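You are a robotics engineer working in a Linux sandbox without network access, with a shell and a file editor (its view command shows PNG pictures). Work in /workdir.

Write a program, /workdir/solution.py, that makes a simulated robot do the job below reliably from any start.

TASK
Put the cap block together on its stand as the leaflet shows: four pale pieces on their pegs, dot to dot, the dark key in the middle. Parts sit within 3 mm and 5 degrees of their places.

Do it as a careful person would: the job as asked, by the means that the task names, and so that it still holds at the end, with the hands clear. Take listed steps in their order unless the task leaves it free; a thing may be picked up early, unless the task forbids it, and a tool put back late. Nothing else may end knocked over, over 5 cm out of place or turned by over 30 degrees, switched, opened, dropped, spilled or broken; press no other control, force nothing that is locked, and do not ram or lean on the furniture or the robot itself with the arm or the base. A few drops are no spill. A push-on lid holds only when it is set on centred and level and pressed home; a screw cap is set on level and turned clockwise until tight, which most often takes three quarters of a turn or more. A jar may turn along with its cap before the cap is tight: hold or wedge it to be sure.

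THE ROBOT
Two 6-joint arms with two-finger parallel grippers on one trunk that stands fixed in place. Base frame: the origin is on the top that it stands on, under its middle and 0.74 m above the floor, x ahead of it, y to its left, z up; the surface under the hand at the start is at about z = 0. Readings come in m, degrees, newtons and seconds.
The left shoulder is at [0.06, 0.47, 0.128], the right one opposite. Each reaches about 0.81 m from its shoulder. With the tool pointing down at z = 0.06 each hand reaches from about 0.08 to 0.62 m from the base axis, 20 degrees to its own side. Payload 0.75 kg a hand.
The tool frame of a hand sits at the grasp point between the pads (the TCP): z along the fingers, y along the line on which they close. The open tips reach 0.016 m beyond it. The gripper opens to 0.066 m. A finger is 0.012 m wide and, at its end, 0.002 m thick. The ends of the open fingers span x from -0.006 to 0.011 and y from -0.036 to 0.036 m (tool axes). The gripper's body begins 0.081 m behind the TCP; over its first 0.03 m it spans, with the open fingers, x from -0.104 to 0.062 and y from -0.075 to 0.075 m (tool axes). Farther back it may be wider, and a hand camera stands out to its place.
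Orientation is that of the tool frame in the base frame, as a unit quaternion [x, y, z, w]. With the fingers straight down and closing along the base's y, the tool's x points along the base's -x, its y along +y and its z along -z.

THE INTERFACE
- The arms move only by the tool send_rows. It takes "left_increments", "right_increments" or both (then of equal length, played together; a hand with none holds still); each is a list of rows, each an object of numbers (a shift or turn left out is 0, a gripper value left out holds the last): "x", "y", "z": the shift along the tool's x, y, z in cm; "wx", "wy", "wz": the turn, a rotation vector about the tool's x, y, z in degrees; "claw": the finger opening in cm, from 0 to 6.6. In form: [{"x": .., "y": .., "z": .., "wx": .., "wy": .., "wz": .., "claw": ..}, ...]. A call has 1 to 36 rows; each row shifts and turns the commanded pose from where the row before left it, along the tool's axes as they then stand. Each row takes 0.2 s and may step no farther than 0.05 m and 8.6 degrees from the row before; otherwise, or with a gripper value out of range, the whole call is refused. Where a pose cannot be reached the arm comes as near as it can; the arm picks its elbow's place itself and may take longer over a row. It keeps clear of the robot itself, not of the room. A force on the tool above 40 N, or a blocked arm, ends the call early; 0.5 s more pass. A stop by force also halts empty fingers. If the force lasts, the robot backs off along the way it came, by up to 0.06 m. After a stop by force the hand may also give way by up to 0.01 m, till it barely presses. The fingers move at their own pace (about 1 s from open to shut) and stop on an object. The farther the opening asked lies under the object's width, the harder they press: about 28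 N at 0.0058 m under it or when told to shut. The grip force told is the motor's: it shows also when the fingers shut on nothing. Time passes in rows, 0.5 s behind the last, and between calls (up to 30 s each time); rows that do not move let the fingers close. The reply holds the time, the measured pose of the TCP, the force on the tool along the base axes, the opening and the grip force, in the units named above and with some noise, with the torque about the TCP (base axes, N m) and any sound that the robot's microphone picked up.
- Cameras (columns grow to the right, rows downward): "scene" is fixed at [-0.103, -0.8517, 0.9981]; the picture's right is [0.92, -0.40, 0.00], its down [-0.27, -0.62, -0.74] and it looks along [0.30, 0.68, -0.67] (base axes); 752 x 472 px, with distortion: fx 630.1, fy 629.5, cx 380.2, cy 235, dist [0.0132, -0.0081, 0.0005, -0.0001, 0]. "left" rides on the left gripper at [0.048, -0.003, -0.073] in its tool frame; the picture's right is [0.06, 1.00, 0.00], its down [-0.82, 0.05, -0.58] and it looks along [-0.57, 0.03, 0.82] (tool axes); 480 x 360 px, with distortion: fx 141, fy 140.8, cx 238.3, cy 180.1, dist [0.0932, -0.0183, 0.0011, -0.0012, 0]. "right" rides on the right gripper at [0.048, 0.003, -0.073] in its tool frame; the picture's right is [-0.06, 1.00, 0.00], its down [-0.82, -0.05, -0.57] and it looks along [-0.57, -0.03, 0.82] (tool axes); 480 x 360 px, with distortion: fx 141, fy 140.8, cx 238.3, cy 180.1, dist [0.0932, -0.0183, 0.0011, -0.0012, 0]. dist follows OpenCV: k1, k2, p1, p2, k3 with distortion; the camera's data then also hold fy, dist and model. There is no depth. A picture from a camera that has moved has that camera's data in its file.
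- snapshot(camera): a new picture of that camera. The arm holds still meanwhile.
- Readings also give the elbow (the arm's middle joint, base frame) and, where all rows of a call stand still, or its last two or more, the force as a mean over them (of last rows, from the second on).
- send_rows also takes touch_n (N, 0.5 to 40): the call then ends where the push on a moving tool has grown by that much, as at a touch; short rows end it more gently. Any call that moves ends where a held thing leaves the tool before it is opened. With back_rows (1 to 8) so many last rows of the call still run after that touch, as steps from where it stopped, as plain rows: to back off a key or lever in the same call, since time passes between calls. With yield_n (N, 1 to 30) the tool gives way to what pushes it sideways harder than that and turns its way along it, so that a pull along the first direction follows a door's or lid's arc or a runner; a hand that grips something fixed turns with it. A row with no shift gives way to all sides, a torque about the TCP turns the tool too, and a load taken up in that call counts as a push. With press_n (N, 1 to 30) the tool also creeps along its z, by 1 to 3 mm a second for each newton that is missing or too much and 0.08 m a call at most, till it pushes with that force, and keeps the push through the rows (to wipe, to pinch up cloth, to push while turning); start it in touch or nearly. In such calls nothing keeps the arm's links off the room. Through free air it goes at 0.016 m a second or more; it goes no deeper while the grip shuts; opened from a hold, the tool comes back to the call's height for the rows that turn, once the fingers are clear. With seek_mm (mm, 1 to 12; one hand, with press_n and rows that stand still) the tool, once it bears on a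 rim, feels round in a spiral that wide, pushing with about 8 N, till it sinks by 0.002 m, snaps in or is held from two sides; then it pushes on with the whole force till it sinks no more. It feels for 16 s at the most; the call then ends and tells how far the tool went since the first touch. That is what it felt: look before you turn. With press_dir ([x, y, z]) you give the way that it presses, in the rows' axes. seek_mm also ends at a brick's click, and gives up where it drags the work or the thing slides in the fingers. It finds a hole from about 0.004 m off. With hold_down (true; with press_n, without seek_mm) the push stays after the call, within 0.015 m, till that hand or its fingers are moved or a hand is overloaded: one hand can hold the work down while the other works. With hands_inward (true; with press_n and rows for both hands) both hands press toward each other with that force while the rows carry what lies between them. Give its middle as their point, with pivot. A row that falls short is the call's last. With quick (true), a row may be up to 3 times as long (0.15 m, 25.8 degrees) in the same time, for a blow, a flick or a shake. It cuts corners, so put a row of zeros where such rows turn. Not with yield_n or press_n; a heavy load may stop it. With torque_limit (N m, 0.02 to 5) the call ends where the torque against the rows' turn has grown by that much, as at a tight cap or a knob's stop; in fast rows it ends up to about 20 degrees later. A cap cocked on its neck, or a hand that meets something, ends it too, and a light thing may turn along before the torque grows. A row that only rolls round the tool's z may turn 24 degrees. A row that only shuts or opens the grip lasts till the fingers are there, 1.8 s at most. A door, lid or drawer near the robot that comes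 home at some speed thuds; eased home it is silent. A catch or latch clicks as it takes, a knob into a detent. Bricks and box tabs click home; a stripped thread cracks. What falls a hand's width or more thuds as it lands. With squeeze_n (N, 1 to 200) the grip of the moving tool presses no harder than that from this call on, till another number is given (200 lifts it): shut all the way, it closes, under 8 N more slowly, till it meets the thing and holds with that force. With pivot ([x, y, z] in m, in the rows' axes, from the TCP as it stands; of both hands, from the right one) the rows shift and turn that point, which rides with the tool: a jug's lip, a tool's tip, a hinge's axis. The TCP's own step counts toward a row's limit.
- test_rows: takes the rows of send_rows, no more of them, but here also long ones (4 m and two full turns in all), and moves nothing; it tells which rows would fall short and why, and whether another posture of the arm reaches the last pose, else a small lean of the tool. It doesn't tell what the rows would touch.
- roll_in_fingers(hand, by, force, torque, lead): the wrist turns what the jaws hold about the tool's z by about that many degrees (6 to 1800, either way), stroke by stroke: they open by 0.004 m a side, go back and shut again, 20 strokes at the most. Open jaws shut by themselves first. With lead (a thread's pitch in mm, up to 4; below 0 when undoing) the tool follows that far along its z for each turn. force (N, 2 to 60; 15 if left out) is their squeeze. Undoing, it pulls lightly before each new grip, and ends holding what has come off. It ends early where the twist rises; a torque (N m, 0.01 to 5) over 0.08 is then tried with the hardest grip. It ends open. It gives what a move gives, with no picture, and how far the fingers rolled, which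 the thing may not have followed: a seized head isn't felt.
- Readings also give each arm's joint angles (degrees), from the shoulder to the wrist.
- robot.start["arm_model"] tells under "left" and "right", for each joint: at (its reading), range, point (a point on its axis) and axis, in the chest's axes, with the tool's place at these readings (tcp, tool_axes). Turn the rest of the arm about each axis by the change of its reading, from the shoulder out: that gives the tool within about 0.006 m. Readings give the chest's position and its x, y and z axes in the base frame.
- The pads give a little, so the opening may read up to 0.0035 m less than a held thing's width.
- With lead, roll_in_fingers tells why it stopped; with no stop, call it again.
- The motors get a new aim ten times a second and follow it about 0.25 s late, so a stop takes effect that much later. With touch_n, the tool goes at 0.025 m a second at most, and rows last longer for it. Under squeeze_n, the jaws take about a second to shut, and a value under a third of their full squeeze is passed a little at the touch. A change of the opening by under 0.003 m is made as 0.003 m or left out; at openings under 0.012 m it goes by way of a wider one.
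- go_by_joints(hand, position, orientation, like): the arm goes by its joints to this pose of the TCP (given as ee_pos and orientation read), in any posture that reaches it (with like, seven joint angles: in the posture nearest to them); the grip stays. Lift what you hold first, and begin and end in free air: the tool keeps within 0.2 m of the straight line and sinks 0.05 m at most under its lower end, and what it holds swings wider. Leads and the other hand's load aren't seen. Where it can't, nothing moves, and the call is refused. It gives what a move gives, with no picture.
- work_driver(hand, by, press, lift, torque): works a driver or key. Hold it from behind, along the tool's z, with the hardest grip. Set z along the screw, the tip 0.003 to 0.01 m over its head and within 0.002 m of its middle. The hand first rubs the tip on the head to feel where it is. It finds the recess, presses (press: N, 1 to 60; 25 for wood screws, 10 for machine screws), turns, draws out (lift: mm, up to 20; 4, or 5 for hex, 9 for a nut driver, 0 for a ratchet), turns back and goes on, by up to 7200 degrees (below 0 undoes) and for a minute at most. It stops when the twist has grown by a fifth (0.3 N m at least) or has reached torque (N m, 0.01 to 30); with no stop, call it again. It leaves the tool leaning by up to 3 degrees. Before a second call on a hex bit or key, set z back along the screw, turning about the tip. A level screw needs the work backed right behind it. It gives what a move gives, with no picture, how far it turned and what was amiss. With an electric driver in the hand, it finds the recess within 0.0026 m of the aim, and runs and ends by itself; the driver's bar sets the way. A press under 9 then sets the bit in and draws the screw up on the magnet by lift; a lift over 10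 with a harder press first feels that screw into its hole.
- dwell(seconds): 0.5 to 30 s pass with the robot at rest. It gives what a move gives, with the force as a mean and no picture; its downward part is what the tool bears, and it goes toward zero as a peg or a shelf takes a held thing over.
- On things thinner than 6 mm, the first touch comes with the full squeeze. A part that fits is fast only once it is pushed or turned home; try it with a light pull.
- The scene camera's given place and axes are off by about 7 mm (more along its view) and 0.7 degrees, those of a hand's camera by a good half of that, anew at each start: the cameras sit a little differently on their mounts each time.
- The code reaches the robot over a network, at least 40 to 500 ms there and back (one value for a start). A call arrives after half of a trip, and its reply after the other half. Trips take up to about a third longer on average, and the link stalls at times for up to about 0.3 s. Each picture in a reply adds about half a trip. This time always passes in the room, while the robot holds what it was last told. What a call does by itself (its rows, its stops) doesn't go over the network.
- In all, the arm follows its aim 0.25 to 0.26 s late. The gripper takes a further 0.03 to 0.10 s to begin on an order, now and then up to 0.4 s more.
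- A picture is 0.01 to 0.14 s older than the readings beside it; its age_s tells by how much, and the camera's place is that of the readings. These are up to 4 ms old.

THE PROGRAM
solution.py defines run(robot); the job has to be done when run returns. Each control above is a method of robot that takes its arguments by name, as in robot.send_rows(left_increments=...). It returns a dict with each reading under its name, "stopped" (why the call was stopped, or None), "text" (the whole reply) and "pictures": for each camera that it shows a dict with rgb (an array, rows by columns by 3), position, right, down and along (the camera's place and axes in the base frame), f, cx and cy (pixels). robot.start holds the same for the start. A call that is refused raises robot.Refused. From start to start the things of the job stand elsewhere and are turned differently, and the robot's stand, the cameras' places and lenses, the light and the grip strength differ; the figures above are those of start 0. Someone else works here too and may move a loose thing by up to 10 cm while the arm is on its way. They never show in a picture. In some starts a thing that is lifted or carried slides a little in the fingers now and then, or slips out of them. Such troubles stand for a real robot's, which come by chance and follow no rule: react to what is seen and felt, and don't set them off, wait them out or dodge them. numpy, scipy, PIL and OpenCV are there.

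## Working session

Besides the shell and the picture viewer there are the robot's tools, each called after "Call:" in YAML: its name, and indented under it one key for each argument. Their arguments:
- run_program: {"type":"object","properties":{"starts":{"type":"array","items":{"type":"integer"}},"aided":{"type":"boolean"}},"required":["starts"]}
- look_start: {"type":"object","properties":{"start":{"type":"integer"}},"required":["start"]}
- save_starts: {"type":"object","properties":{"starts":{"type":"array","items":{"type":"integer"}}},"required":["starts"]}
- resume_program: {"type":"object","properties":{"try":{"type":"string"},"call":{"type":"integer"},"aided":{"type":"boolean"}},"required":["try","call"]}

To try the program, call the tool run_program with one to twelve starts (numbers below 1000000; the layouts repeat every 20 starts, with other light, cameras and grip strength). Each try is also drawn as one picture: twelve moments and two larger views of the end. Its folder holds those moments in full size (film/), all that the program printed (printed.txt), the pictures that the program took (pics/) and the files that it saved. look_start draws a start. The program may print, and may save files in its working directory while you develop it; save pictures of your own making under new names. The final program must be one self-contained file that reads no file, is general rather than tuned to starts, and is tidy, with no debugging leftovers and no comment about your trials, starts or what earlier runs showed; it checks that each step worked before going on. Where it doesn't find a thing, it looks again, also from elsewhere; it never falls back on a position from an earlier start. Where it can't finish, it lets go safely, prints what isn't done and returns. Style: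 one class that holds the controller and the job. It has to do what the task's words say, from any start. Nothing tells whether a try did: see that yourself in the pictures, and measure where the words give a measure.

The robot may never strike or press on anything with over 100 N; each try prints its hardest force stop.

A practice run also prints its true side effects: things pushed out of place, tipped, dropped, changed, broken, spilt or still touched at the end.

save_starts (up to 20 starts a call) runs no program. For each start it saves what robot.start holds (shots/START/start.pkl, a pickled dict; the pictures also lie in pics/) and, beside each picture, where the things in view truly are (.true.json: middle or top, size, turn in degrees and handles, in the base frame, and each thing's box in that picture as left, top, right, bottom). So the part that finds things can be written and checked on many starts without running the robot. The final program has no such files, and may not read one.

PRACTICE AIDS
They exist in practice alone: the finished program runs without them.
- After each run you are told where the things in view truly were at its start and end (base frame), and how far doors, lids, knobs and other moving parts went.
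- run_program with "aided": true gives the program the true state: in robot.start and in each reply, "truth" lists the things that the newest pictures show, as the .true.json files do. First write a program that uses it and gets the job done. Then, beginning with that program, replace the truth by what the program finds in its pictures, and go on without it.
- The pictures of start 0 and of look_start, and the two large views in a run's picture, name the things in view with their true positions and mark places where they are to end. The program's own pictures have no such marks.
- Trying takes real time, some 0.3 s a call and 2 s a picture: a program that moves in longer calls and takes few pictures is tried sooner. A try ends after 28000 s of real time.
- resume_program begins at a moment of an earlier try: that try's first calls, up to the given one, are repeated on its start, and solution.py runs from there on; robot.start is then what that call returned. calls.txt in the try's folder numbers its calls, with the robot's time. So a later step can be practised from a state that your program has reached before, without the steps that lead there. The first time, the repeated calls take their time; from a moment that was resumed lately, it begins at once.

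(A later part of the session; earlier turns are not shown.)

```bash
cd /workdir; cat src/a_head.py
```

```text
"""Puts the cap block together: brow, nape, both sides and then the key.

One Kalman filter holds the arms' calibration and the poses of the stand and the pieces. Every
picture corrects it, by matching the outlines of the known shapes. All pieces are described in
the frame of the finished block (origin in the middle of the stand's top, x toward the nape, y
toward the green dot), so a piece is home when its frame coincides with the stand's.
"""
import heapq
from collections import Counter
from functools import lru_cache
from itertools import chain, islice, product
from types import SimpleNamespace

import cv2
import numpy as np
from scipy.spatial import ConvexHull
from scipy.spatial.transform import Rotation

DEG = np.pi / 180
PIECES = ("brow", "nape", "green side", "black side", "key")
THINGS = ("stand",) + PIECES
SIDE = {"left": 1, "right": -1}

# The block and its stand (m).
HEIGHT = 0.08732
HALF_WIDTH = 0.0246
SLOT_FOOT, SLOT_SLOPE = 0.0182, 0.0985
STAND_TOP = 0.05
PEG_TOP = 0.015
LEAFLET = np.array([(x, y, z) for x, z in ((0, 0), (0.134, 0.265), (0.193, 0)) for y in (-0.21, 0.21)])

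# The directions in a piece's frame that can point down after it has fallen over.
FALLEN = {"brow": [(0, 1, 0), (0, -1, 0), (1, 0, SLOT_SLOPE), (-0.93, 0, 0.37)],
          "nape": [(0, 1, 0), (0, -1, 0), (-1, 0, SLOT_SLOPE), (0.88, 0, 0.47)],
          "green side": [(0, -1, 0), (0, 0.98, 0.18)],
          "black side": [(0, 1, 0), (0, -0.98, 0.18)],
          "key": [(0, 1, 0), (1, 0, -SLOT_SLOPE), (0.02, 0, 1)]}

# The arms.
JOINT_RANGE = DEG * np.array([[-60, 170], [-98, 66], [24, 172], [-170, 170], [8, 122], [-170, 170]])
UPPER_ARM, FOREARM, HAND_LENGTH = np.array([0.0596, 0, 0.3]), 0.3, 0.1997
OPEN = 0.066
LATTICE = 0.02
UP = np.array([0.0, 0.0, 1.0])
DOWN = np.diag([-1.0, 1.0, -1.0])
SAG = DEG * np.array([0, -1.0, -0.45, 0, 0, 0])
FRICTION = DEG * np.array([0.13, 0.6, 0.38, 0.15, 0.15, 0.15])

# Where the fingers hold each piece (x, z), and where it waits before it is let down into its place.
GRIP_POINT = {"brow": (-0.055, 0.047), "nape": (0.053, 0.047), "green side": (0, 0.05), "black side": (0, 0.05),
              "key": (0, 0.08)}
STAGING = {"brow": (0, 0, 0.04), "nape": (0, 0, 0.04), "green side": (0, 0.022, 0.04),
           "black side": (0, -0.022, 0.04), "key": (0, 0, HEIGHT + 0.022)}

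# Ways for a hand to look at a point: distance (m), and the tool's lean, slant and roll (degrees).
VIEWS = ((0.25, 10, 0, 0), (0.22, 20, 25, 75), (0.22, 5, 0, 140), (0.22, 40, 0, 0), (0.22, 20, -25, -75),
         (0.22, 20, -25, 0), (0.22, 20, 25, 0), (0.22, 10, 0, -140), (0.25, 30, 0, 90), (0.25, 30, 0, -90))
MOVES = 80

# Six filter states belong to each of these: a hand's joint offsets, or a frame's turn and shift.
STATES = ([hand + part for hand in SIDE for part in ("", " base", " camera")]
          + ["scene camera"] + list(THINGS))
SLOT = {name: slice(6 * i, 6 * i + 6) for i, name in enumerate(STATES)}


def turn(x=0.0, y=0.0, z=0.0):
    return cv2.Rodrigues(np.array([x, y, z], float))[0]


def turn_vector(matrix):
    return Rotation.from_matrix(matrix[:3, :3]).as_rotvec()


def pose(rotation=np.eye(3), position=(0, 0, 0)):
    result = np.eye(4)
    result[:3, :3], result[:3, 3] = rotation, position
    return result


def shift(x=0.0, y=0.0, z=0.0):
    return pose(position=(x, y, z))


def invert(frame):
    return pose(frame[:3, :3].T, -frame[:3, :3].T @ frame[:3, 3])


def apply(frame, points):
    return np.asarray(points) @ frame[:3, :3].T + frame[:3, 3]


def unit(vectors):
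    return vectors / np.maximum(np.linalg.norm(vectors, axis=-1, keepdims=True), 1e-12)


def spread(degrees, millimetres):
    """Variances of a frame's turn and shift."""
    return np.diag(np.r_[np.ones(3) * degrees * DEG, np.ones(3) * millimetres / 1000] ** 2)


def on_table(degrees, millimetres):
    """Variances of a thing that can only turn and slide on the table."""
    return spread(np.array([0.02, 0.02, degrees]), np.array([millimetres, millimetres, 0.1]))


def about(point, vector):
    """A turn about an axis through a point."""
    return pose(turn(*vector), point) @ shift(*-np.asarray(point))


def resting(place):
    """Whether a piece stands upright on the table."""
    return tilt(place) < 0.5 * DEG and abs(place[2, 3]) < 0.002


def lying(place):
    return tilt(place) > 45 * DEG


def tilt(place):
    return np.arccos(np.clip(place[2, 2], -1, 1))


def arm_frames(hand, joints):
    """Tool pose at these joint angles, and the twist that each joint gives."""
    swivel = np.array([0.0, 0.0, -SIDE[hand]])
    hinge = np.array([0.0, 1.0, 0.0])
    links = ((0.06, 0.47 * SIDE[hand], 0.128), 0, UPPER_ARM, (0, 0, FOREARM), 0, 0)
    frame, twists = np.eye(4), []
    for link, axis, angle in zip(links, (swivel, hinge, hinge, swivel, hinge, swivel), joints):
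        frame = frame @ pose(turn(*axis * angle), link)
        axis = frame[:3, :3] @ axis
        twists.append(np.r_[axis, np.cross(frame[:3, 3], axis)])
    return frame @ shift(z=HAND_LENGTH), np.array(twists).T


def arm_joints(hand, tool):
    """Joint angles for a tool pose; out of reach, the elbow comes out straight."""
    wrist = apply(tool, (0, 0, -HAND_LENGTH)) - (0.06, 0.47 * SIDE[hand], 0.128)
    upper, crook = np.linalg.norm(UPPER_ARM), np.arctan2(UPPER_ARM[0], UPPER_ARM[2])
    bend = np.arccos(np.clip((wrist @ wrist - upper ** 2 - FOREARM ** 2) / (2 * upper * FOREARM), -1, 1))
    waist = np.arctan2(wrist[1], wrist[0])
    shoulder = (np.arctan2(np.hypot(*wrist[:2]), wrist[2]) - crook
                - np.arctan2(FOREARM * np.sin(bend), upper + FOREARM * np.cos(bend)))
    rest = (turn(z=waist) @ turn(y=shoulder + bend + crook)).T @ tool[:3, :3]
    sign = -SIDE[hand]
    return np.array([sign * waist, shoulder, bend + crook, sign * np.arctan2(rest[1, 2], rest[0, 2]),
                     np.arccos(np.clip(rest[2, 2], -1, 1)), sign * np.arctan2(rest[2, 1], -rest[2, 0])])


def reachable(joints):
    return bool(np.all((joints > JOINT_RANGE[:, 0]) & (joints < JOINT_RANGE[:, 1])))


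def gap(first, second):
    """Distance and angle between two poses."""
    return np.linalg.norm(first[:3, 3] - second[:3, 3]), np.linalg.norm(turn_vector(invert(first) @ second))


def sweep(first, second):
    """About how far the hand's outermost points move between two poses."""
    length, angle = gap(first, second)
    return max(length, 0.12 * angle)


def rows_between(start, end):
    """Rows that take the commanded pose from one place to the next within the step limits."""
    length, angle = gap(start, end)
    count = int(max(length / 0.045, angle / (8 * DEG))) + 1
    step = invert(start) @ end
    spin = turn_vector(step) / count
    return [dict(zip(("x", "y", "z", "wx", "wy", "wz"),
                     np.r_[100 * turn(*-spin * i) @ step[:3, 3] / count, spin / DEG].tolist()))
            for i in range(count)]


def finger_points(opening):
    """Points on both fingers, in the tool's frame."""
    return np.array([(0.002 + x * min(0.006 + 0.3 * back, 0.025), side * (opening / 2 + y * (0.003 + 0.36 * back)),
                      0.016 - back)
                     for back, x, y, side in product(np.linspace(0, 0.08, 9), (-1, 0, 1), (0, 1), (-1, 1))])


def body_points():
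    """Points on the gripper's rail, its two camera housings and the wrist, in the tool's frame."""
    rail = product((-0.027, 0, 0.027), np.linspace(-0.076, 0.076, 9), (-0.081, -0.125))
    front = product((0.045, 0.064), (-0.02, 0, 0.02), (-0.07, -0.1))
    back = product((-0.05, -0.08, -0.106), (-0.026, 0, 0.026), (-0.098, -0.14))
    return np.r_[list(rail), list(front), list(back), ring(0.05, 0.05, -0.17, 8), ring(0.05, 0.05, -0.22, 8)]


def leaning(ahead, forward, sideways, roll):
    """Axes of a tool that points down, with its back end leaning ahead and to the left (degrees)."""
    axes = np.c_[ahead, np.cross(UP, ahead), UP]
    return axes @ turn(-sideways * DEG, forward * DEG) @ DOWN @ turn(z=roll * DEG)


def cut(points, plane):
    """Corners of a convex body's part behind the plane (normal, offset)."""
    triangles = ConvexHull(points).simplices
    height = points @ plane[:3] + plane[3]
    a, b = triangles.ravel(), np.roll(triangles, 1, axis=1).ravel()
    a, b = a[height[a] * height[b] < 0], b[height[a] * height[b] < 0]
    share = (height[a] / (height[a] - height[b]))[:, None]
    points = np.r_[points[height <= 0], points[a] + share * (points[b] - points[a])]
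    return points[ConvexHull(points).vertices]


def solid(corners, normals=np.empty((0, 3))):
    """Planes that enclose these points closely."""
    directions = [d for d in product((-1, -0.4, 0, 0.4, 1), repeat=3) if np.abs(d).max() == 1]
    normals = unit(np.r_[directions, normals])
    return np.c_[normals, -(corners @ normals.T).max(0)]


def distance(planes, points):
    """Lower bound of each point's distance from a solid; negative inside."""
    return (points @ planes[:, :3].T + planes[:, 3]).max(-1)


def ring(a, b, z=0.0, count=32):
    angles = np.arange(count) * 2 * np.pi / count
    return np.c_[a * np.cos(angles), b * np.sin(angles), np.full(count, z)]


def robot_solids():
    """The robot's mast and the feet of its arms."""
    mast = np.r_[ring(0.055, 0.055), ring(0.055, 0.055, 0.1), ring(0.05, 0.05, 0.6) - (0.15, 0, 0)]
    foot = np.r_[ring(0.1, 0.1), ring(0.06, 0.06, 0.13), ring(0.04, 0.04, 0.05) - (0.16, 0, 0)]
    return [solid(mast)] + [solid(foot + (0.06, 0.47 * side, 0)) for side in SIDE.values()]


def remoteness(point):
    """0 in the middle of the table that both arms reach, 1 at the rim of the safe area."""
    return np.hypot((point[0] - 0.27) / 0.23, point[1] / 0.42)


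def dot(colour, centre, normal, radius):
    normal = unit(np.array(normal, float))
    across = np.linalg.svd(normal[None])[2][1:]
    return SimpleNamespace(colour=colour, centre=np.array(centre), normal=normal, radius=radius,
                           corners=centre + ring(radius, radius)[:, :2] @ across)


def make_grips(name, corners):
    """Tool poses in a piece's frame, across its flat sides; each with a cost for being off its middle."""
    places = [(0, 0)] if name == "key" else product((0, 0.012, -0.012), [0])
    if "side" in name:
        places = product((0, 0.015, -0.015, 0.028, -0.028, 0.04, -0.04), (0, 0.007, 0.014))
    grips = []
    for along, up in places:
        x, z = np.add(GRIP_POINT[name], (along, up))
        across = corners[(np.abs(corners[:, 0] - x) < 0.008) & (corners[:, 2] > z - 0.016), 1]
        point, cost = (x, (across.min() + across.max()) / 2, z), (along / 0.026) ** 2 + (up / 0.01) ** 2
        grips += [SimpleNamespace(tool=pose(turn(y=lean * DEG) @ turn(z=flip) @ DOWN, point),
                                  cost=cost, firm=cost < 1.8, steep=abs(lean) > 50)
                  for lean, flip in product(np.linspace(-69, 69, 19), (0, np.pi))]
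    return grips


def laid(shape, down):
    """Pose of a piece that rests on the table at the origin, with this direction of it pointing down."""
    down = unit(np.array(down, float))
    rotation = turn(*unit(np.cross(UP, down)) * np.arccos(-down[2]))
    return pose(rotation, np.r_[-(rotation @ shape.centre)[:2], -(shape.corners @ rotation[2]).min()])


def make_shapes():
    """The stand's top and the five pieces, which are cut from one dome."""
    level, angle = np.meshgrid(np.sin(np.linspace(0, np.pi / 2, 24)), np.arange(96) * np.pi / 48)
    radius = (1 - level ** 3.539) ** (1 / 2.566)
    dome = np.stack([0.09532 * radius * np.cos(angle) - 0.00612 * level - 0.00037 * level ** 2,
                     0.07797 * radius * np.sin(angle) * (1 + 0.0434 * np.cos(angle)),
                     HEIGHT * level], -1).reshape(-1, 3)
    strip = [(0, 1, 0, -HALF_WIDTH), (0, -1, 0, -HALF_WIDTH)]
    cuts = {"brow": strip + [(1, 0, SLOT_SLOPE, SLOT_FOOT)],
            "nape": strip + [(-1, 0, SLOT_SLOPE, SLOT_FOOT)],
            "green side": [(0, -1, 0, HALF_WIDTH)],
            "black side": [(0, 1, 0, HALF_WIDTH)],
            "key": strip + [(s, 0, -SLOT_SLOPE, 0.0003 - SLOT_FOOT) for s in (1, -1)]}
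    dots = {"brow": [dot("red", (-0.0777, 0, 0.0709), (-0.62, 0, 0.79), 0.0064)],
            "nape": [dot("blue", (0.0679, 0, 0.071), (0.57, 0, 0.82), 0.0064)],
            "green side": [dot("green", (-0.0053, 0.05925, 0.0712), (0, 0.67, 0.74), 0.0064)],
            "black side": [dot("black", (-0.0053, -0.05925, 0.0712), (0, -0.67, 0.74), 0.0064)],
            "key": []}
    joint_gaps = {"brow": (0, 0, 0), "nape": (0.001, 0, 0), "green side": (0.0005, 0.0006, 0),
                  "black side": (0.0005, -0.0006, 0), "key": (0.0005, 0, 0)}
    top = ring(0.10665, 0.08965, -0.0012)
    shapes = {"stand": SimpleNamespace(
        corners=top, centre=np.zeros(3), paint="grey", planes=solid(np.r_[top, top - (0, 0, 0.012)]),
        bulk=solid(np.r_[top, top - (0, 0, STAND_TOP), ring(0.085, 0.065, PEG_TOP)]), upright=shift(z=STAND_TOP),
        dots=[dot(colour, (x, y, 0.0), (0, 0, 1), 0.0045) for colour, x, y in
              (("red", -0.1016, 0), ("blue", 0.1016, 0), ("green", 0, 0.0847), ("black", 0, -0.0847))])}
    for name in PIECES:
        corners, planes = dome, np.array(cuts[name], float)
        for plane in planes:
            corners = cut(corners, plane)
        corners = corners + joint_gaps[name]
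        for mark in dots[name]:
            mark.centre, mark.corners = mark.centre + joint_gaps[name], mark.corners + joint_gaps[name]
        planes = solid(corners, planes[:, :3])
        low, high = corners.min(0), corners.max(0)
        grid = np.array(list(product(*(np.linspace(a, b, int((b - a) / 0.015) + 2) for a, b in zip(low, high)))))
        skin = np.r_[corners[np.unique((corners @ planes[:, :3].T).argmax(0))],
                     grid[np.abs(distance(planes, grid) + 0.002) < 0.003]]
        shape = shapes[name] = SimpleNamespace(
            corners=corners, centre=(low + high) / 2, planes=planes, skin=skin, dots=dots[name],
            paint="dark" if name == "key" else "pale", grips=make_grips(name, corners))
        shape.upright, shape.fallen = laid(shape, -UP), [laid(shape, down) for down in FALLEN[name]]
    key = shapes["key"]
    key.mouth = key.corners[key.corners[:, 2] > 0.9 * HEIGHT] * (1.025, 1.04, 1)
    return shapes


def camera_pose(picture):
    u, _, vt = np.linalg.svd(np.array([picture["right"], picture["down"], picture["along"]], float).T)
    return pose(u @ vt, picture["position"])


def make_view(camera, picture):
    """A picture with its lens, balanced colours and a mask for each paint."""
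    rgb = np.asarray(picture["rgb"], np.float32)
    smooth = cv2.GaussianBlur(rgb, (0, 0), 0.7) + 4
    total = smooth.sum(2)
    lit, cast = (total > 90) & (total < 700), (smooth[..., 0] - smooth[..., 2]) / total
    neutral = lit & (np.abs(cast - np.percentile(cast[lit], 25)) < 0.04)
    smooth /= 3 * np.median(smooth[neutral] / total[neutral, None], axis=0)
    red, green, blue = cv2.split(smooth)
    warmth, hue = (red - blue) / (red + blue), (green - blue) / np.maximum(red - blue, 1)
    masks = {"pale": (warmth > 0.07) & (hue > 0.5) & (hue < 1.05) & (red > 45),
             "dark": (warmth > 0.14) & (hue > 0.05) & (hue <= 0.5) & (red > 20),
             "grey": (np.abs(warmth) < 0.09) & (green > 100),
             "white": (np.abs(warmth) < 0.09) & (green > 150)}
    lens = np.array([[picture["f"], 0, picture["cx"]], [0, picture.get("fy", picture["f"]), picture["cy"]],
                     [0, 0, 1]], float)
    return SimpleNamespace(camera=camera, rgb=rgb, balanced=smooth, lens=lens, f=lens[0, 0],
                           distortion=np.array(picture.get("dist", np.zeros(5)), float),
                           field=1.2 * np.hypot(*lens[:2, 2]) / lens[0, 0],
                           masks={paint: mask.astype(np.float32) for paint, mask in masks.items()},
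                           covered=np.zeros(total.shape, np.float32))


def to_pixels(view, rays):
    """Pixels of rays given as (x / z, y / z); rays far outside the field are drawn in to its rim."""
    rays = rays * np.minimum(1, view.field / np.maximum(np.linalg.norm(rays, axis=-1, keepdims=True), 1e-9))
    x, y = rays[..., 0], rays[..., 1]
    k1, k2, p1, p2, k3 = view.distortion
    r2 = x * x + y * y
    gain = 1 + r2 * (k1 + r2 * (k2 + r2 * k3))
    bent = np.stack([x * gain + 2 * p1 * x * y + p2 * (r2 + 2 * x * x),
                     y * gain + 2 * p2 * x * y + p1 * (r2 + 2 * y * y)], -1)
    return bent * np.diag(view.lens)[:2] + view.lens[:2, 2]


def to_ray(view, pixel):
    ray = cv2.undistortPoints(np.array([[pixel]], float), view.lens, view.distortion)
    return np.r_[ray.ravel(), 1]


def sample(image, pixels):
    pixels = pixels.astype(np.float32).reshape(len(pixels), -1, 2)
    return cv2.remap(image, pixels, None, cv2.INTER_LINEAR, borderMode=cv2.BORDER_REPLICATE)


def outline(view, corners):
    """Evenly spaced points on the outline of a convex body, given in the camera's frame."""
    corners = corners[corners[:, 2] > 0.01]
    if len(corners) < 3:
        return None
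    rays = corners[:, :2] / corners[:, 2:]
    first = cv2.convexHull(rays.astype(np.float32), returnPoints=False)[:, 0]
    second = np.roll(first, -1)
    sides = rays[second] - rays[first]
    ends = np.r_[0, np.cumsum(np.linalg.norm(sides, axis=1))]
    along = np.linspace(0, ends[-1], int(np.clip(ends[-1] * view.f / 3, 12, 400)), endpoint=False)
    side = np.searchsorted(ends, along, "right") - 1
    share = ((along - ends[side]) / np.maximum(np.diff(ends)[side], 1e-12))[:, None]
    a, b = corners[first[side]], corners[second[side]]
    near, far = (1 - share) / a[:, 2:], share / b[:, 2:]
    points = (a * near + b * far) / (near + far)
    rays, tangents = points[:, :2] / points[:, 2:], unit(sides[side])
    normals = tangents[:, ::-1] * (1, -1)
    pixels = to_pixels(view, rays)
    outward = unit(to_pixels(view, rays + 1e-4 * tangents) - pixels)[:, ::-1] * (1, -1)
    scale = ((to_pixels(view, rays + 1e-4 * normals) - pixels) * outward).sum(1) / 1e-4
    inside = ((pixels > 4) & (pixels < np.array(view.covered.shape[::-1]) - 5)).all(1)
    return SimpleNamespace(points=points, rays=rays, normals=normals, pixels=pixels, outward=outward,
                           scale=scale, inside=inside)


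def find_edges(view, mask, pixels, outward, reach, glossy):
    """How far outward of each pixel an edge lies, and whether there is one within reach.

    It is the edge of the mask; but where a sheen may hide the paint, any sharp edge right there will do.
    """
    steps = np.arange(-reach - 3, reach + 3.01, 0.5)
    sums = np.cumsum(sample(mask, pixels[:, None] + outward[:, None] * steps[:, None]), axis=1)
    sums = np.pad(sums, ((0, 0), (1, 0)))
    at = np.arange(6, len(steps) - 6)
    drop = (sums[:, at] - sums[:, at - 6] - sums[:, at + 7] + sums[:, at + 1]) / 6
    best = (drop - 0.25 * np.abs(steps[at]) / reach).argmax(1)
    found = drop[np.arange(len(best)), best] > 0.5
    offsets = steps[at][best] * found
    if reach <= 4:
        steps = np.arange(-3.5, 3.51, 0.25)
        for _ in range(2):
            colours = sample(view.rgb, pixels[:, None] + outward[:, None] * (offsets[:, None] + steps)[..., None])
            contrast = colours[:, 2:7].mean(1) - colours[:, -7:-2].mean(1)
            slope = ((colours[:, 3:-5] - colours[:, 5:-3]) * contrast[:, None]).sum(2)
            slope = np.maximum(slope - 0.3 * slope.max(1, keepdims=True), 0)
            offsets = offsets + slope @ steps[4:-4] / (slope.sum(1) + 1e-9)
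        contrast = np.linalg.norm(contrast, axis=1)
        found = np.where(found, contrast > 20, glossy & (contrast > 45) & (np.abs(offsets) < 1.5))
    return offsets, found


def entry_depth(planes, eye, points, margin):
    """Where the rays from the eye enter a solid, in units of each point's distance; inf if they miss."""
    height = planes[:, :3] @ eye + planes[:, 3] - margin
    rate = (points - eye) @ planes[:, :3].T
    depth = -height / np.where(rate == 0, 1e-12, rate)
    enter, leave = np.where(rate < 0, depth, -np.inf).max(1), np.where(rate >= 0, depth, np.inf).min(1)
    return np.where((enter < leave) & (leave > 0), enter, np.inf)


def find_leaflet(sightings):
    """The leaflet's pose from (view, camera pose) pairs: a white border, pale drawings, and the table round its foot."""
    def on_face(points):
        return np.array([LEAFLET[2] * (up, 0, up) + (0, y, 0) for y, up in points])

    def score(spots):
        total = 0
        for (view, camera), (points, paint, weight) in product(sightings, terms):
            placed = np.exp(1j * spots[:, 2:]) * (points @ (1, 1j, 0)) + spots[:, :2] @ [[1], [1j]]
            local = apply(invert(camera), np.stack(np.broadcast_arrays(placed.real, placed.imag, points[:, 2]), -1))
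            pixels = to_pixels(view, local[..., :2] / np.maximum(local[..., 2:], 0.01))
            evidence = np.pad(((view.masks[paint] - 0.4) * (1 - view.covered))[1:-1, 1:-1], 1)
            total += weight * sample(evidence, pixels).mean(1)
        return total

    across, ends = np.linspace(-0.2, 0.2, 9), (-0.2, 0.2)
    terms = ((on_face([*product(across, [0.03]), *product(ends, (0.1, 0.2, 0.3, 0.5))]), "white", 1),
             (on_face(product(across[1:-1], (0.15, 0.25, 0.6))), "pale", 0.5),
             (np.array([*product([-0.012], across, [0]), *product((0, 0.02, 0.04), (-0.225, 0.225), [0])]), "white", -1))
    spots = np.array(list(product(np.arange(0.35, 0.7, 0.008), np.arange(-0.3, 0.3, 0.015), np.arange(-21, 22, 3) * DEG)))
    x, y, yaw = spots[score(spots).argmax()]
    return pose(turn(z=yaw), (x, y, 0))


def colour_name(rgb):
    red, green, blue = rgb
    if red > 1.6 * green:
        return "red"
    if blue > 1.15 * red and blue > 1.1 * green:
        return "blue"
    if green > 1.08 * red:
        return "green"
    return "black" if red < 90 else None


def slide(image, polygon):
    """Best match of a filled polygon near its place in a padded mask: score and shift in pixels."""
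    corner = np.floor(polygon.min(0)).astype(int) - 4
    size = np.ceil(polygon.max(0)).astype(int) + 5 - corner
    inner = cv2.fillPoly(np.zeros(size[::-1], np.float32), [np.int32(np.round(polygon - corner))], 1)
    rim = cv2.dilate(inner, np.ones((7, 7))) - inner
    play = size // 3
    area = cv2.warpAffine(image, np.c_[np.eye(2), play - corner], tuple(int(v) for v in size + 2 * play),
                          flags=cv2.INTER_NEAREST, borderValue=0.5)
    _, score, _, at = cv2.minMaxLoc(cv2.matchTemplate(area, inner / inner.sum() - rim / rim.sum(), cv2.TM_CCORR))
    return score, np.array(at) - play
```

```bash
cd /workdir; cat src/b_vision.py
```

```text
class CapBlockJob:
    """The estimator, the arms' controller and the job."""

    def __init__(self, robot):
        self.robot = robot
        self.shapes = make_shapes()
        self.random = np.random.default_rng(0)
        self.reply, self.joints = robot.start, {}
        self.command, self.heading, self.sag = {}, {}, dict.fromkeys(SIDE, SAG)
        self.value = {"scene camera": camera_pose(robot.start["pictures"]["scene"])}
        self.parent = {name: None for name in STATES}
        self.covariance = np.zeros((6 * len(STATES),) * 2)
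        self.loosen("scene camera", spread(0.7, 8))
        self.mount, self.doubted, self.working = {}, set(), None
        self.key_evidence, self.leaflet, self.offered = 0.0, None, set()
        self.setbacks = Counter()
        self.body, self.fixtures = body_points(), robot_solids()
        for hand in SIDE:
            tool = self.read_tool(hand)
            self.joints[hand] = arm_joints(hand, tool)
            self.mount[hand] = invert(tool) @ camera_pose(robot.start["pictures"][hand])
            self.value.update({hand: np.zeros(6), hand + " base": pose(), hand + " camera": self.mount[hand]})
            self.parent[hand + " camera"] = hand
            self.loosen(hand, np.diag((np.array([1, 0.6, 0.8, 4, 3, 3]) * DEG) ** 2))
            self.loosen(hand + " base", spread(0.4, np.array([6, 6, 2])))
            self.loosen(hand + " camera", spread(0.4, 4))

    # ---- What is believed -------------------------------------------------------------------

    def read_tool(self, hand):
        return pose(Rotation.from_quat(self.reply[hand + "_orientation"]).as_matrix(), self.reply[hand + "_ee_pos"])

    def opening(self, hand):
        return self.reply[hand + "_grip_width"]

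    def pivot(self, name):
        """The point of a frame about which its uncertainty turns."""
        if name.endswith("base"):
            return np.array([0.06, 0.47 * SIDE[name.split()[0]], 0.0])
        return self.shapes[name].centre if name in THINGS else np.zeros(3)

    def frame(self, name):
        """A frame's pose in the base frame, and its twist for a unit of each filter state."""
        if name is None:
            return pose(), np.zeros((6, len(self.covariance)))
        if name in SIDE:
            above, twists = self.frame(name + " base")
            tool, twists[:, SLOT[name]] = arm_frames(name, self.joints[name] + self.value[name])
            return above @ tool, twists
        above, twists = self.frame(self.parent[name])
        place, axes = above @ self.value[name], above[:3, :3]
        lever = np.cross(apply(place, self.pivot(name)), axes.T).T
        twists[:, SLOT[name]] = np.block([[axes, np.zeros((3, 3))], [lever, axes]])
        return place, twists

    def where(self, name):
        return self.frame(name)[0]

    def known(self):
        return [name for name in THINGS if name in self.value]

    def held(self, hand):
        return next((name for name in PIECES if self.parent[name] == hand), None)

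    def loosen(self, name, variance):
        self.covariance = self.covariance.copy()
        self.covariance[SLOT[name], SLOT[name]] += variance

    def assume(self, name, parent, place, variance):
        """Forgets what was known of a thing and starts anew from this pose."""
        self.parent[name], self.value[name] = parent, place
        keep = np.ones(len(self.covariance))
        keep[SLOT[name]] = 0
        self.covariance = self.covariance * np.outer(keep, keep)
        self.loosen(name, variance)

    def attach(self, name, parent):
        """Lets a thing ride with another frame from now on."""
        place, twists = self.frame(name)
        above, carried = self.frame(parent)
        self.parent[name], self.value[name] = parent, invert(above) @ place
        change = np.eye(len(self.covariance))
        change[SLOT[name]] = np.linalg.solve(self.frame(name)[1][:, SLOT[name]], twists - carried)
        self.covariance = change @ self.covariance @ change.T

    def belief(self):
        return dict(self.value), dict(self.parent), self.covariance

    def restore(self, belief):
        self.value, self.parent, self.covariance = dict(belief[0]), dict(belief[1]), belief[2]

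    def correct(self, values, state):
        """Sets the believed values to these, corrected by a filter state."""
        for name, value in values.items():
            step = state[SLOT[name]]
            if name in SIDE:
                self.value[name] = value + step
            else:
                self.value[name] = shift(*step[3:]) @ about(apply(value, self.pivot(name)), step[:3]) @ value

    # ---- Seeing -----------------------------------------------------------------------------

    def take_view(self, camera):
        picture = self.robot.snapshot(camera=camera)["pictures"][camera]
        view = make_view(camera, picture)
        if camera in SIDE:
            self.joints[camera] = view.joints = arm_joints(camera, camera_pose(picture) @ invert(self.mount[camera]))
            self.loosen(camera, np.eye(6) * (0.03 * DEG) ** 2)
            tips = apply(invert(self.value[camera + " camera"]),
                         [(0.008, s * self.opening(camera) / 2, 0.016) for s in (-1, 1)])
            for tip, out in zip(to_pixels(view, tips[:, :2] / tips[:, 2:]), (-1, 1)):
                finger = tip + np.array([(0, 0), (300, 0), (300, 250), (75, 250)]) * (out, 1)
                cv2.fillPoly(view.covered, [np.int32(finger)], 1)
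            view.covered = cv2.dilate(view.covered, np.ones((17, 17)))
        return view

    def in_sight(self, view, name, points, pixels, on_outline):
        """Which of a thing's points no finger hides, and no other thing hides or blends with."""
        free = sample(view.covered, pixels)[:, 0] == 0
        if view.camera in SIDE:
            across = apply(invert(self.where(view.camera)), points)[:, 1]
            free |= np.abs(across) < self.opening(view.camera) / 2 + 0.004
        eye = self.where(view.camera + " camera")[:3, 3]
        free &= entry_depth(self.fixtures[0], eye, points, -0.02) > 1
        for other in set(self.known()) - {name}:
            inward, shape = invert(self.where(other)), self.shapes[other]
            blends = on_outline and shape.paint == self.shapes[name].paint
            depth = entry_depth(shape.planes, apply(inward, eye), apply(inward, points), 0.002 if blends else -0.001)
            free &= depth > (1e6 if blends else 1)
        return free

    def visible_dots(self, view, name):
        """A thing's dots that face the camera, each with its pixel and its radius in pixels."""
        place, result = self.where(name), []
        local = invert(self.where(view.camera + " camera")) @ place
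        for mark in self.shapes[name].dots:
            centre = apply(local, mark.centre)
            if centre[2] > 0.02 and local[:3, :3] @ mark.normal @ unit(centre) < -0.35:
                pixel = to_pixels(view, centre[None, :2] / centre[2])
                inside = np.all((pixel > 2) & (pixel < np.array(view.covered.shape[::-1]) - 3))
                if inside and self.in_sight(view, name, apply(place, mark.centre[None]), pixel, False)[0]:
                    result.append((mark, pixel, mark.radius * view.f / centre[2]))
        return result

    def traced(self, name):
        """The corners whose outline shows: of the seated key, only its top with the dark joints round it."""
        shape = self.shapes[name]
        return shape.mouth if name == "key" and self.parent[name] == "stand" else shape.corners

    def match(self, view, name, limit):
        """Compares a thing's outline with the picture: misses in pixels, their noise and their gradients."""
        shape = self.shapes[name]
        (camera, camera_twists), (place, twists) = self.frame(view.camera + " camera"), self.frame(name)
        twists, local, mask = twists - camera_twists, invert(camera) @ place, view.masks[shape.paint]
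        parts = [(self.traced(name), mask, True)]
        if limit <= 4:
            parts += [(mark.corners, 1 - mask, False) for mark, _, size in self.visible_dots(view, name) if size > 4]
        result = SimpleNamespace(misses=[], noise=[], gradients=[], tested=0, hits=0, near=0, seen=0.0, reach=0.0)
        for corners, mask, on_outline in parts:
            line = outline(view, apply(local, corners))
            if line is None or not line.inside.any():
                continue
            points, depth = apply(camera, line.points), line.points[:, 2]
            usable = line.inside & self.in_sight(view, name, points, line.pixels, on_outline)
            if shape.paint == "dark":
                usable &= sample(view.balanced, line.pixels - 2 * line.outward)[:, 0].max(1) > 26
            if not usable.any():
                continue
            push = np.c_[line.normals, -(line.normals * line.rays).sum(1)] * (line.scale / depth)[:, None]
            push = push @ camera[:3, :3].T
            gradients = np.c_[np.cross(points, push), push] @ twists
            doubt = np.sqrt(((gradients[usable] @ self.covariance) * gradients[usable]).sum(1).mean())
            reach = min(limit, max(3.0, 3 * doubt))
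            misses, found = find_edges(view, mask, line.pixels, line.outward, reach, on_outline and name != "stand")
            misses += 0.12 if shape.paint == "dark" else -0.1
            found &= usable & (sample(view.covered, line.pixels + line.outward * misses[:, None])[:, 0]
                               <= sample(view.covered, line.pixels)[:, 0])
            noise = np.hypot(max(0.4, (reach - 2) / 3), 0.0002 * line.scale / depth)
            result.misses.append(misses[found])
            result.noise.append(noise[found])
            result.gradients.append(gradients[found])
            result.tested += usable.sum()
            result.hits += (found & (np.abs(misses) < 2.5 * noise)).sum()
            result.near += (found & (np.abs(misses) < 5 * noise)).sum()
            if on_outline:
                result.seen, result.reach = usable.mean(), reach
        result.share, result.agrees = result.hits / max(result.tested, 1), result.near > 0.6 * result.tested
        return result

    def fit(self, view, names, state=None):
        """Corrects the belief by a picture, from coarse to fine, and tells how well each thing matched."""
        values, identity = dict(self.value), np.eye(len(self.covariance))
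        state = np.zeros(len(identity)) if state is None else state
        limit, fine_rounds, covariance = 40.0, 0, self.covariance
        while True:
            self.correct(values, state)
            matches = {name: self.match(view, name, limit) for name in names}
            if fine_rounds == 2 or not any(m.misses for m in matches.values()):
                self.covariance = (covariance + covariance.T) / 2
                return matches
            misses, noise, gradients = (np.concatenate(sum((getattr(m, key) for m in matches.values()), []))
                                        for key in ("misses", "noise", "gradients"))
            wanted = misses + gradients @ state
            for _ in range(4):
                weighted = gradients.T / (noise ** 2 + (wanted - gradients @ state) ** 2)
                covariance = np.linalg.solve(identity + self.covariance @ weighted @ gradients, self.covariance)
                state = covariance @ weighted @ wanted
            fine_rounds += limit <= 3
            limit = max(3.0, 0.72 * max(m.reach for m in matches.values()))

    def fit_widely(self, view, names, tries):
        """Fits from several starting points within the uncertainty, until all the things match."""
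        before, best = self.belief(), None
        for attempt in range(tries):
            state = self.random.multivariate_normal(np.zeros(len(before[2])), before[2], check_valid="ignore")
            self.restore(before)
            matches = self.fit(view, names, state * (attempt > 0))
            hits, tested = (sum(getattr(m, key) for m in matches.values()) for key in ("hits", "tested"))
            if best is None or hits > best[0]:
                best = hits, self.belief(), matches
            if hits >= 0.7 * tested:
                break
        self.restore(best[1])
        return best[2]

    def guesses(self, view, name, stances):
        """Poses in these stances at which a thing would explain an unclaimed patch of its paint, best first."""
        shape, camera = self.shapes[name], self.where(view.camera + " camera")
        inward, unknown = invert(camera), view.covered.copy()
        for other in set(self.known()) - self.doubted - {name}:
            line = outline(view, apply(inward @ self.where(other), self.traced(other)))
            if line and (self.shapes[other].paint == shape.paint or self.parent[other] in SIDE):
                cv2.fillPoly(unknown, [np.int32(line.pixels + 2 * line.outward)], 1)
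        image = np.where(unknown > 0, np.float32(0.5), view.masks[shape.paint])
        patches = cv2.morphologyEx(np.uint8(image == 1), cv2.MORPH_OPEN, np.ones((3, 3)))
        _, _, boxes, middles = cv2.connectedComponentsWithStats(patches)

        def guess(pixel, stance):
            for _ in range(2):
                ray = camera[:3, :3] @ to_ray(view, pixel)
                x, y, _ = camera[:3, 3] + ray * (apply(stance, shape.centre)[2] - camera[2, 3]) / min(ray[2], -1e-6)
                place = shift(x, y) @ stance
                line = -0.1 < x < 0.7 and abs(y) < 0.6 and outline(view, apply(inward @ place, shape.corners))
                score, move = slide(image, line.pixels) if line else (0, 0)
                if score < 0.35:
                    return 0, None
                pixel = pixel + move
            return score, place

        found = []
        for pixel, stance in product(middles[1:][boxes[1:, 4] > 50], stances):
            scores, places = zip(*(guess(pixel, pose(turn(z=yaw * DEG)) @ stance) for yaw in range(0, 360, 15)))
            peaks = (scores > np.roll(scores, 1)) & (scores >= np.roll(scores, -1))
            found += [(scores[index], places[index]) for index in np.flatnonzero(peaks)]
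        return [place for _, place in sorted(found, key=lambda item: -item[0])]

    def hypotheses(self, view, name):
        """Where a thing may be, as (parent, pose, variance, how odd that would be), the likeliest kinds first."""
        shape, anyhow = self.shapes[name], spread(15, 15)
        upright = self.guesses(view, name, [shape.upright])
        yield from ((None, place, on_table(10, 12), 0.0) for place in upright[:8])
        if name == "stand" or name not in self.value or "stand" not in self.value:
            return
        stand = self.where("stand")
        if name in self.offered:
            yield "stand", pose(), spread(0.3, 0.5), 0.0
        fallen = self.guesses(view, name, shape.fallen)
        yield from ((None, place, on_table(10, 12) + spread(2, 1), 0.1) for place in fallen[:12])
        raised = self.guesses(view, name, [shift(z=STAND_TOP + 0.01) @ s for s in [shape.upright] + shape.fallen])
        raised = [place for place in raised if np.linalg.norm((apply(place, shape.centre) - stand[:3, 3])[:2]) < 0.13]
        stuck = [stand @ shift(z=height) for height in (PEG_TOP, 0.05, HEIGHT)]
        yield from ((None, place, anyhow, 0.3) for place in upright[:4] + fallen[:8] + raised[:6] + stuck)

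    def search(self, view, name):
        """Looks for a thing all over the picture; the belief changes only if it is found."""
        before, best, lost = self.belief(), (0, None, 0), name in self.value
        for parent, place, variance, oddity in self.hypotheses(view, name):
            if oddity and best[2] > 0.9:
                break
            self.assume(name, parent, place, variance)
            match = self.fit(view, [name])[name]
            right = [colour_name(sample(view.balanced, pixel)[0, 0]) == mark.colour
                     for mark, pixel, _ in self.visible_dots(view, name)]
            identified = np.mean(right) > 0.6 if right else lost or name == "key"
            shown = match.tested >= 30 if parent else match.seen > 0.45
            possible = parent or name == "stand" or self.room(name, self.where(name)) > -0.01
            score = (3 * match.share - 2 - oddity) * match.tested
            if identified and shown and possible and match.share > 0.7 + oddity / 2 and score > best[0]:
                best = score, self.belief(), match.share * (oddity == 0)
            self.restore(before)
        if best[1]:
            self.restore(best[1])
            self.doubted.discard(name)
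            self.key_evidence *= name != "key"
        return bool(best[1])

    def refit(self, view, name):
        """Fits a piece that matches poorly both as it was and as if shifted; tells whether either holds."""
        before, held = self.belief(), self.parent[name] in SIDE
        best, belief = self.fit(view, [name])[name], self.belief()
        for scale in (1, 3) if held else (1,) if best.seen > 0.3 and not self.parent[name] else ():
            self.restore(before)
            self.loosen(name, spread(4 * scale, 4 * scale) if held else on_table(4, 5))
            shifted = self.fit_widely(view, [name], 8 if held else 1)[name]
            if shifted.share > max(best.share + 0.12, 0.65) and shifted.hits > best.hits:
                best, belief = shifted, self.belief()
            if best.share > 0.75:
                break
        agrees = best.agrees and (self.parent[name] or resting(self.value[name])
                                  or best.share > (0.66 if name == "key" else 0.75))
        self.restore(belief if agrees else before)
        return agrees

    def weigh_key(self, view):
        """Weighs which way round the key is, from the slight slope of its top."""
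        before, place = self.belief(), self.value["key"]
        places, costs = (place, place @ about(self.shapes["key"].centre, np.pi * UP)), []
        for guess in places:
            self.assume("key", None, guess, on_table(1, 1))
            match = self.fit(view, ["key"])["key"]
            costs.append(np.log1p((np.concatenate(match.misses + [[1.0]]) / 0.4) ** 2).mean() * match.tested)
            self.restore(before)
        self.key_evidence += costs[1] - costs[0]
        if self.key_evidence < 0:
            self.value["key"], self.key_evidence = places[1], -self.key_evidence

    def observe(self, camera):
        """Takes a picture and updates the belief; returns the things that it confirms."""
        view = self.view = self.take_view(camera)
        if camera in SIDE and self.held(camera):
            self.loosen(self.held(camera), spread(0.2, 0.2))
        before, names = self.belief(), [name for name in self.known() if name not in self.doubted]
        uncalibrated = camera in SIDE and np.diag(self.covariance)[SLOT[camera]].max() > (2 * DEG) ** 2
        matches = self.fit_widely(view, names, 12 if uncalibrated else 1)
        shown = [name for name in names if matches[name].tested >= 15]
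        suspects = [name for name in shown if matches[name].share < (0.5 if name == "stand" else 0.85)]
        if suspects:
            self.restore(before)
            self.fit(view, [name for name in names if name not in suspects])
        strays = [name for name in suspects if name == "stand" or not self.refit(view, name)]
        confirmed = set(shown) - set(strays)
        gone = [name for name in strays if camera in SIDE and not uncalibrated and name in PIECES
                and not self.parent[name] and matches[name].seen > (0.4 if resting(self.value[name]) else 0.7)]
        self.doubted |= {name for name in gone if gap(self.where(name), self.where(camera))[0] < 0.35}
        for name in THINGS:
            if (name in self.doubted or name in gone or name not in self.value) and self.search(view, name):
                confirmed.add(name)
        if camera in SIDE and "key" in confirmed and resting(self.where("key")) and not self.parent["key"]:
            self.weigh_key(view)
        return confirmed
```

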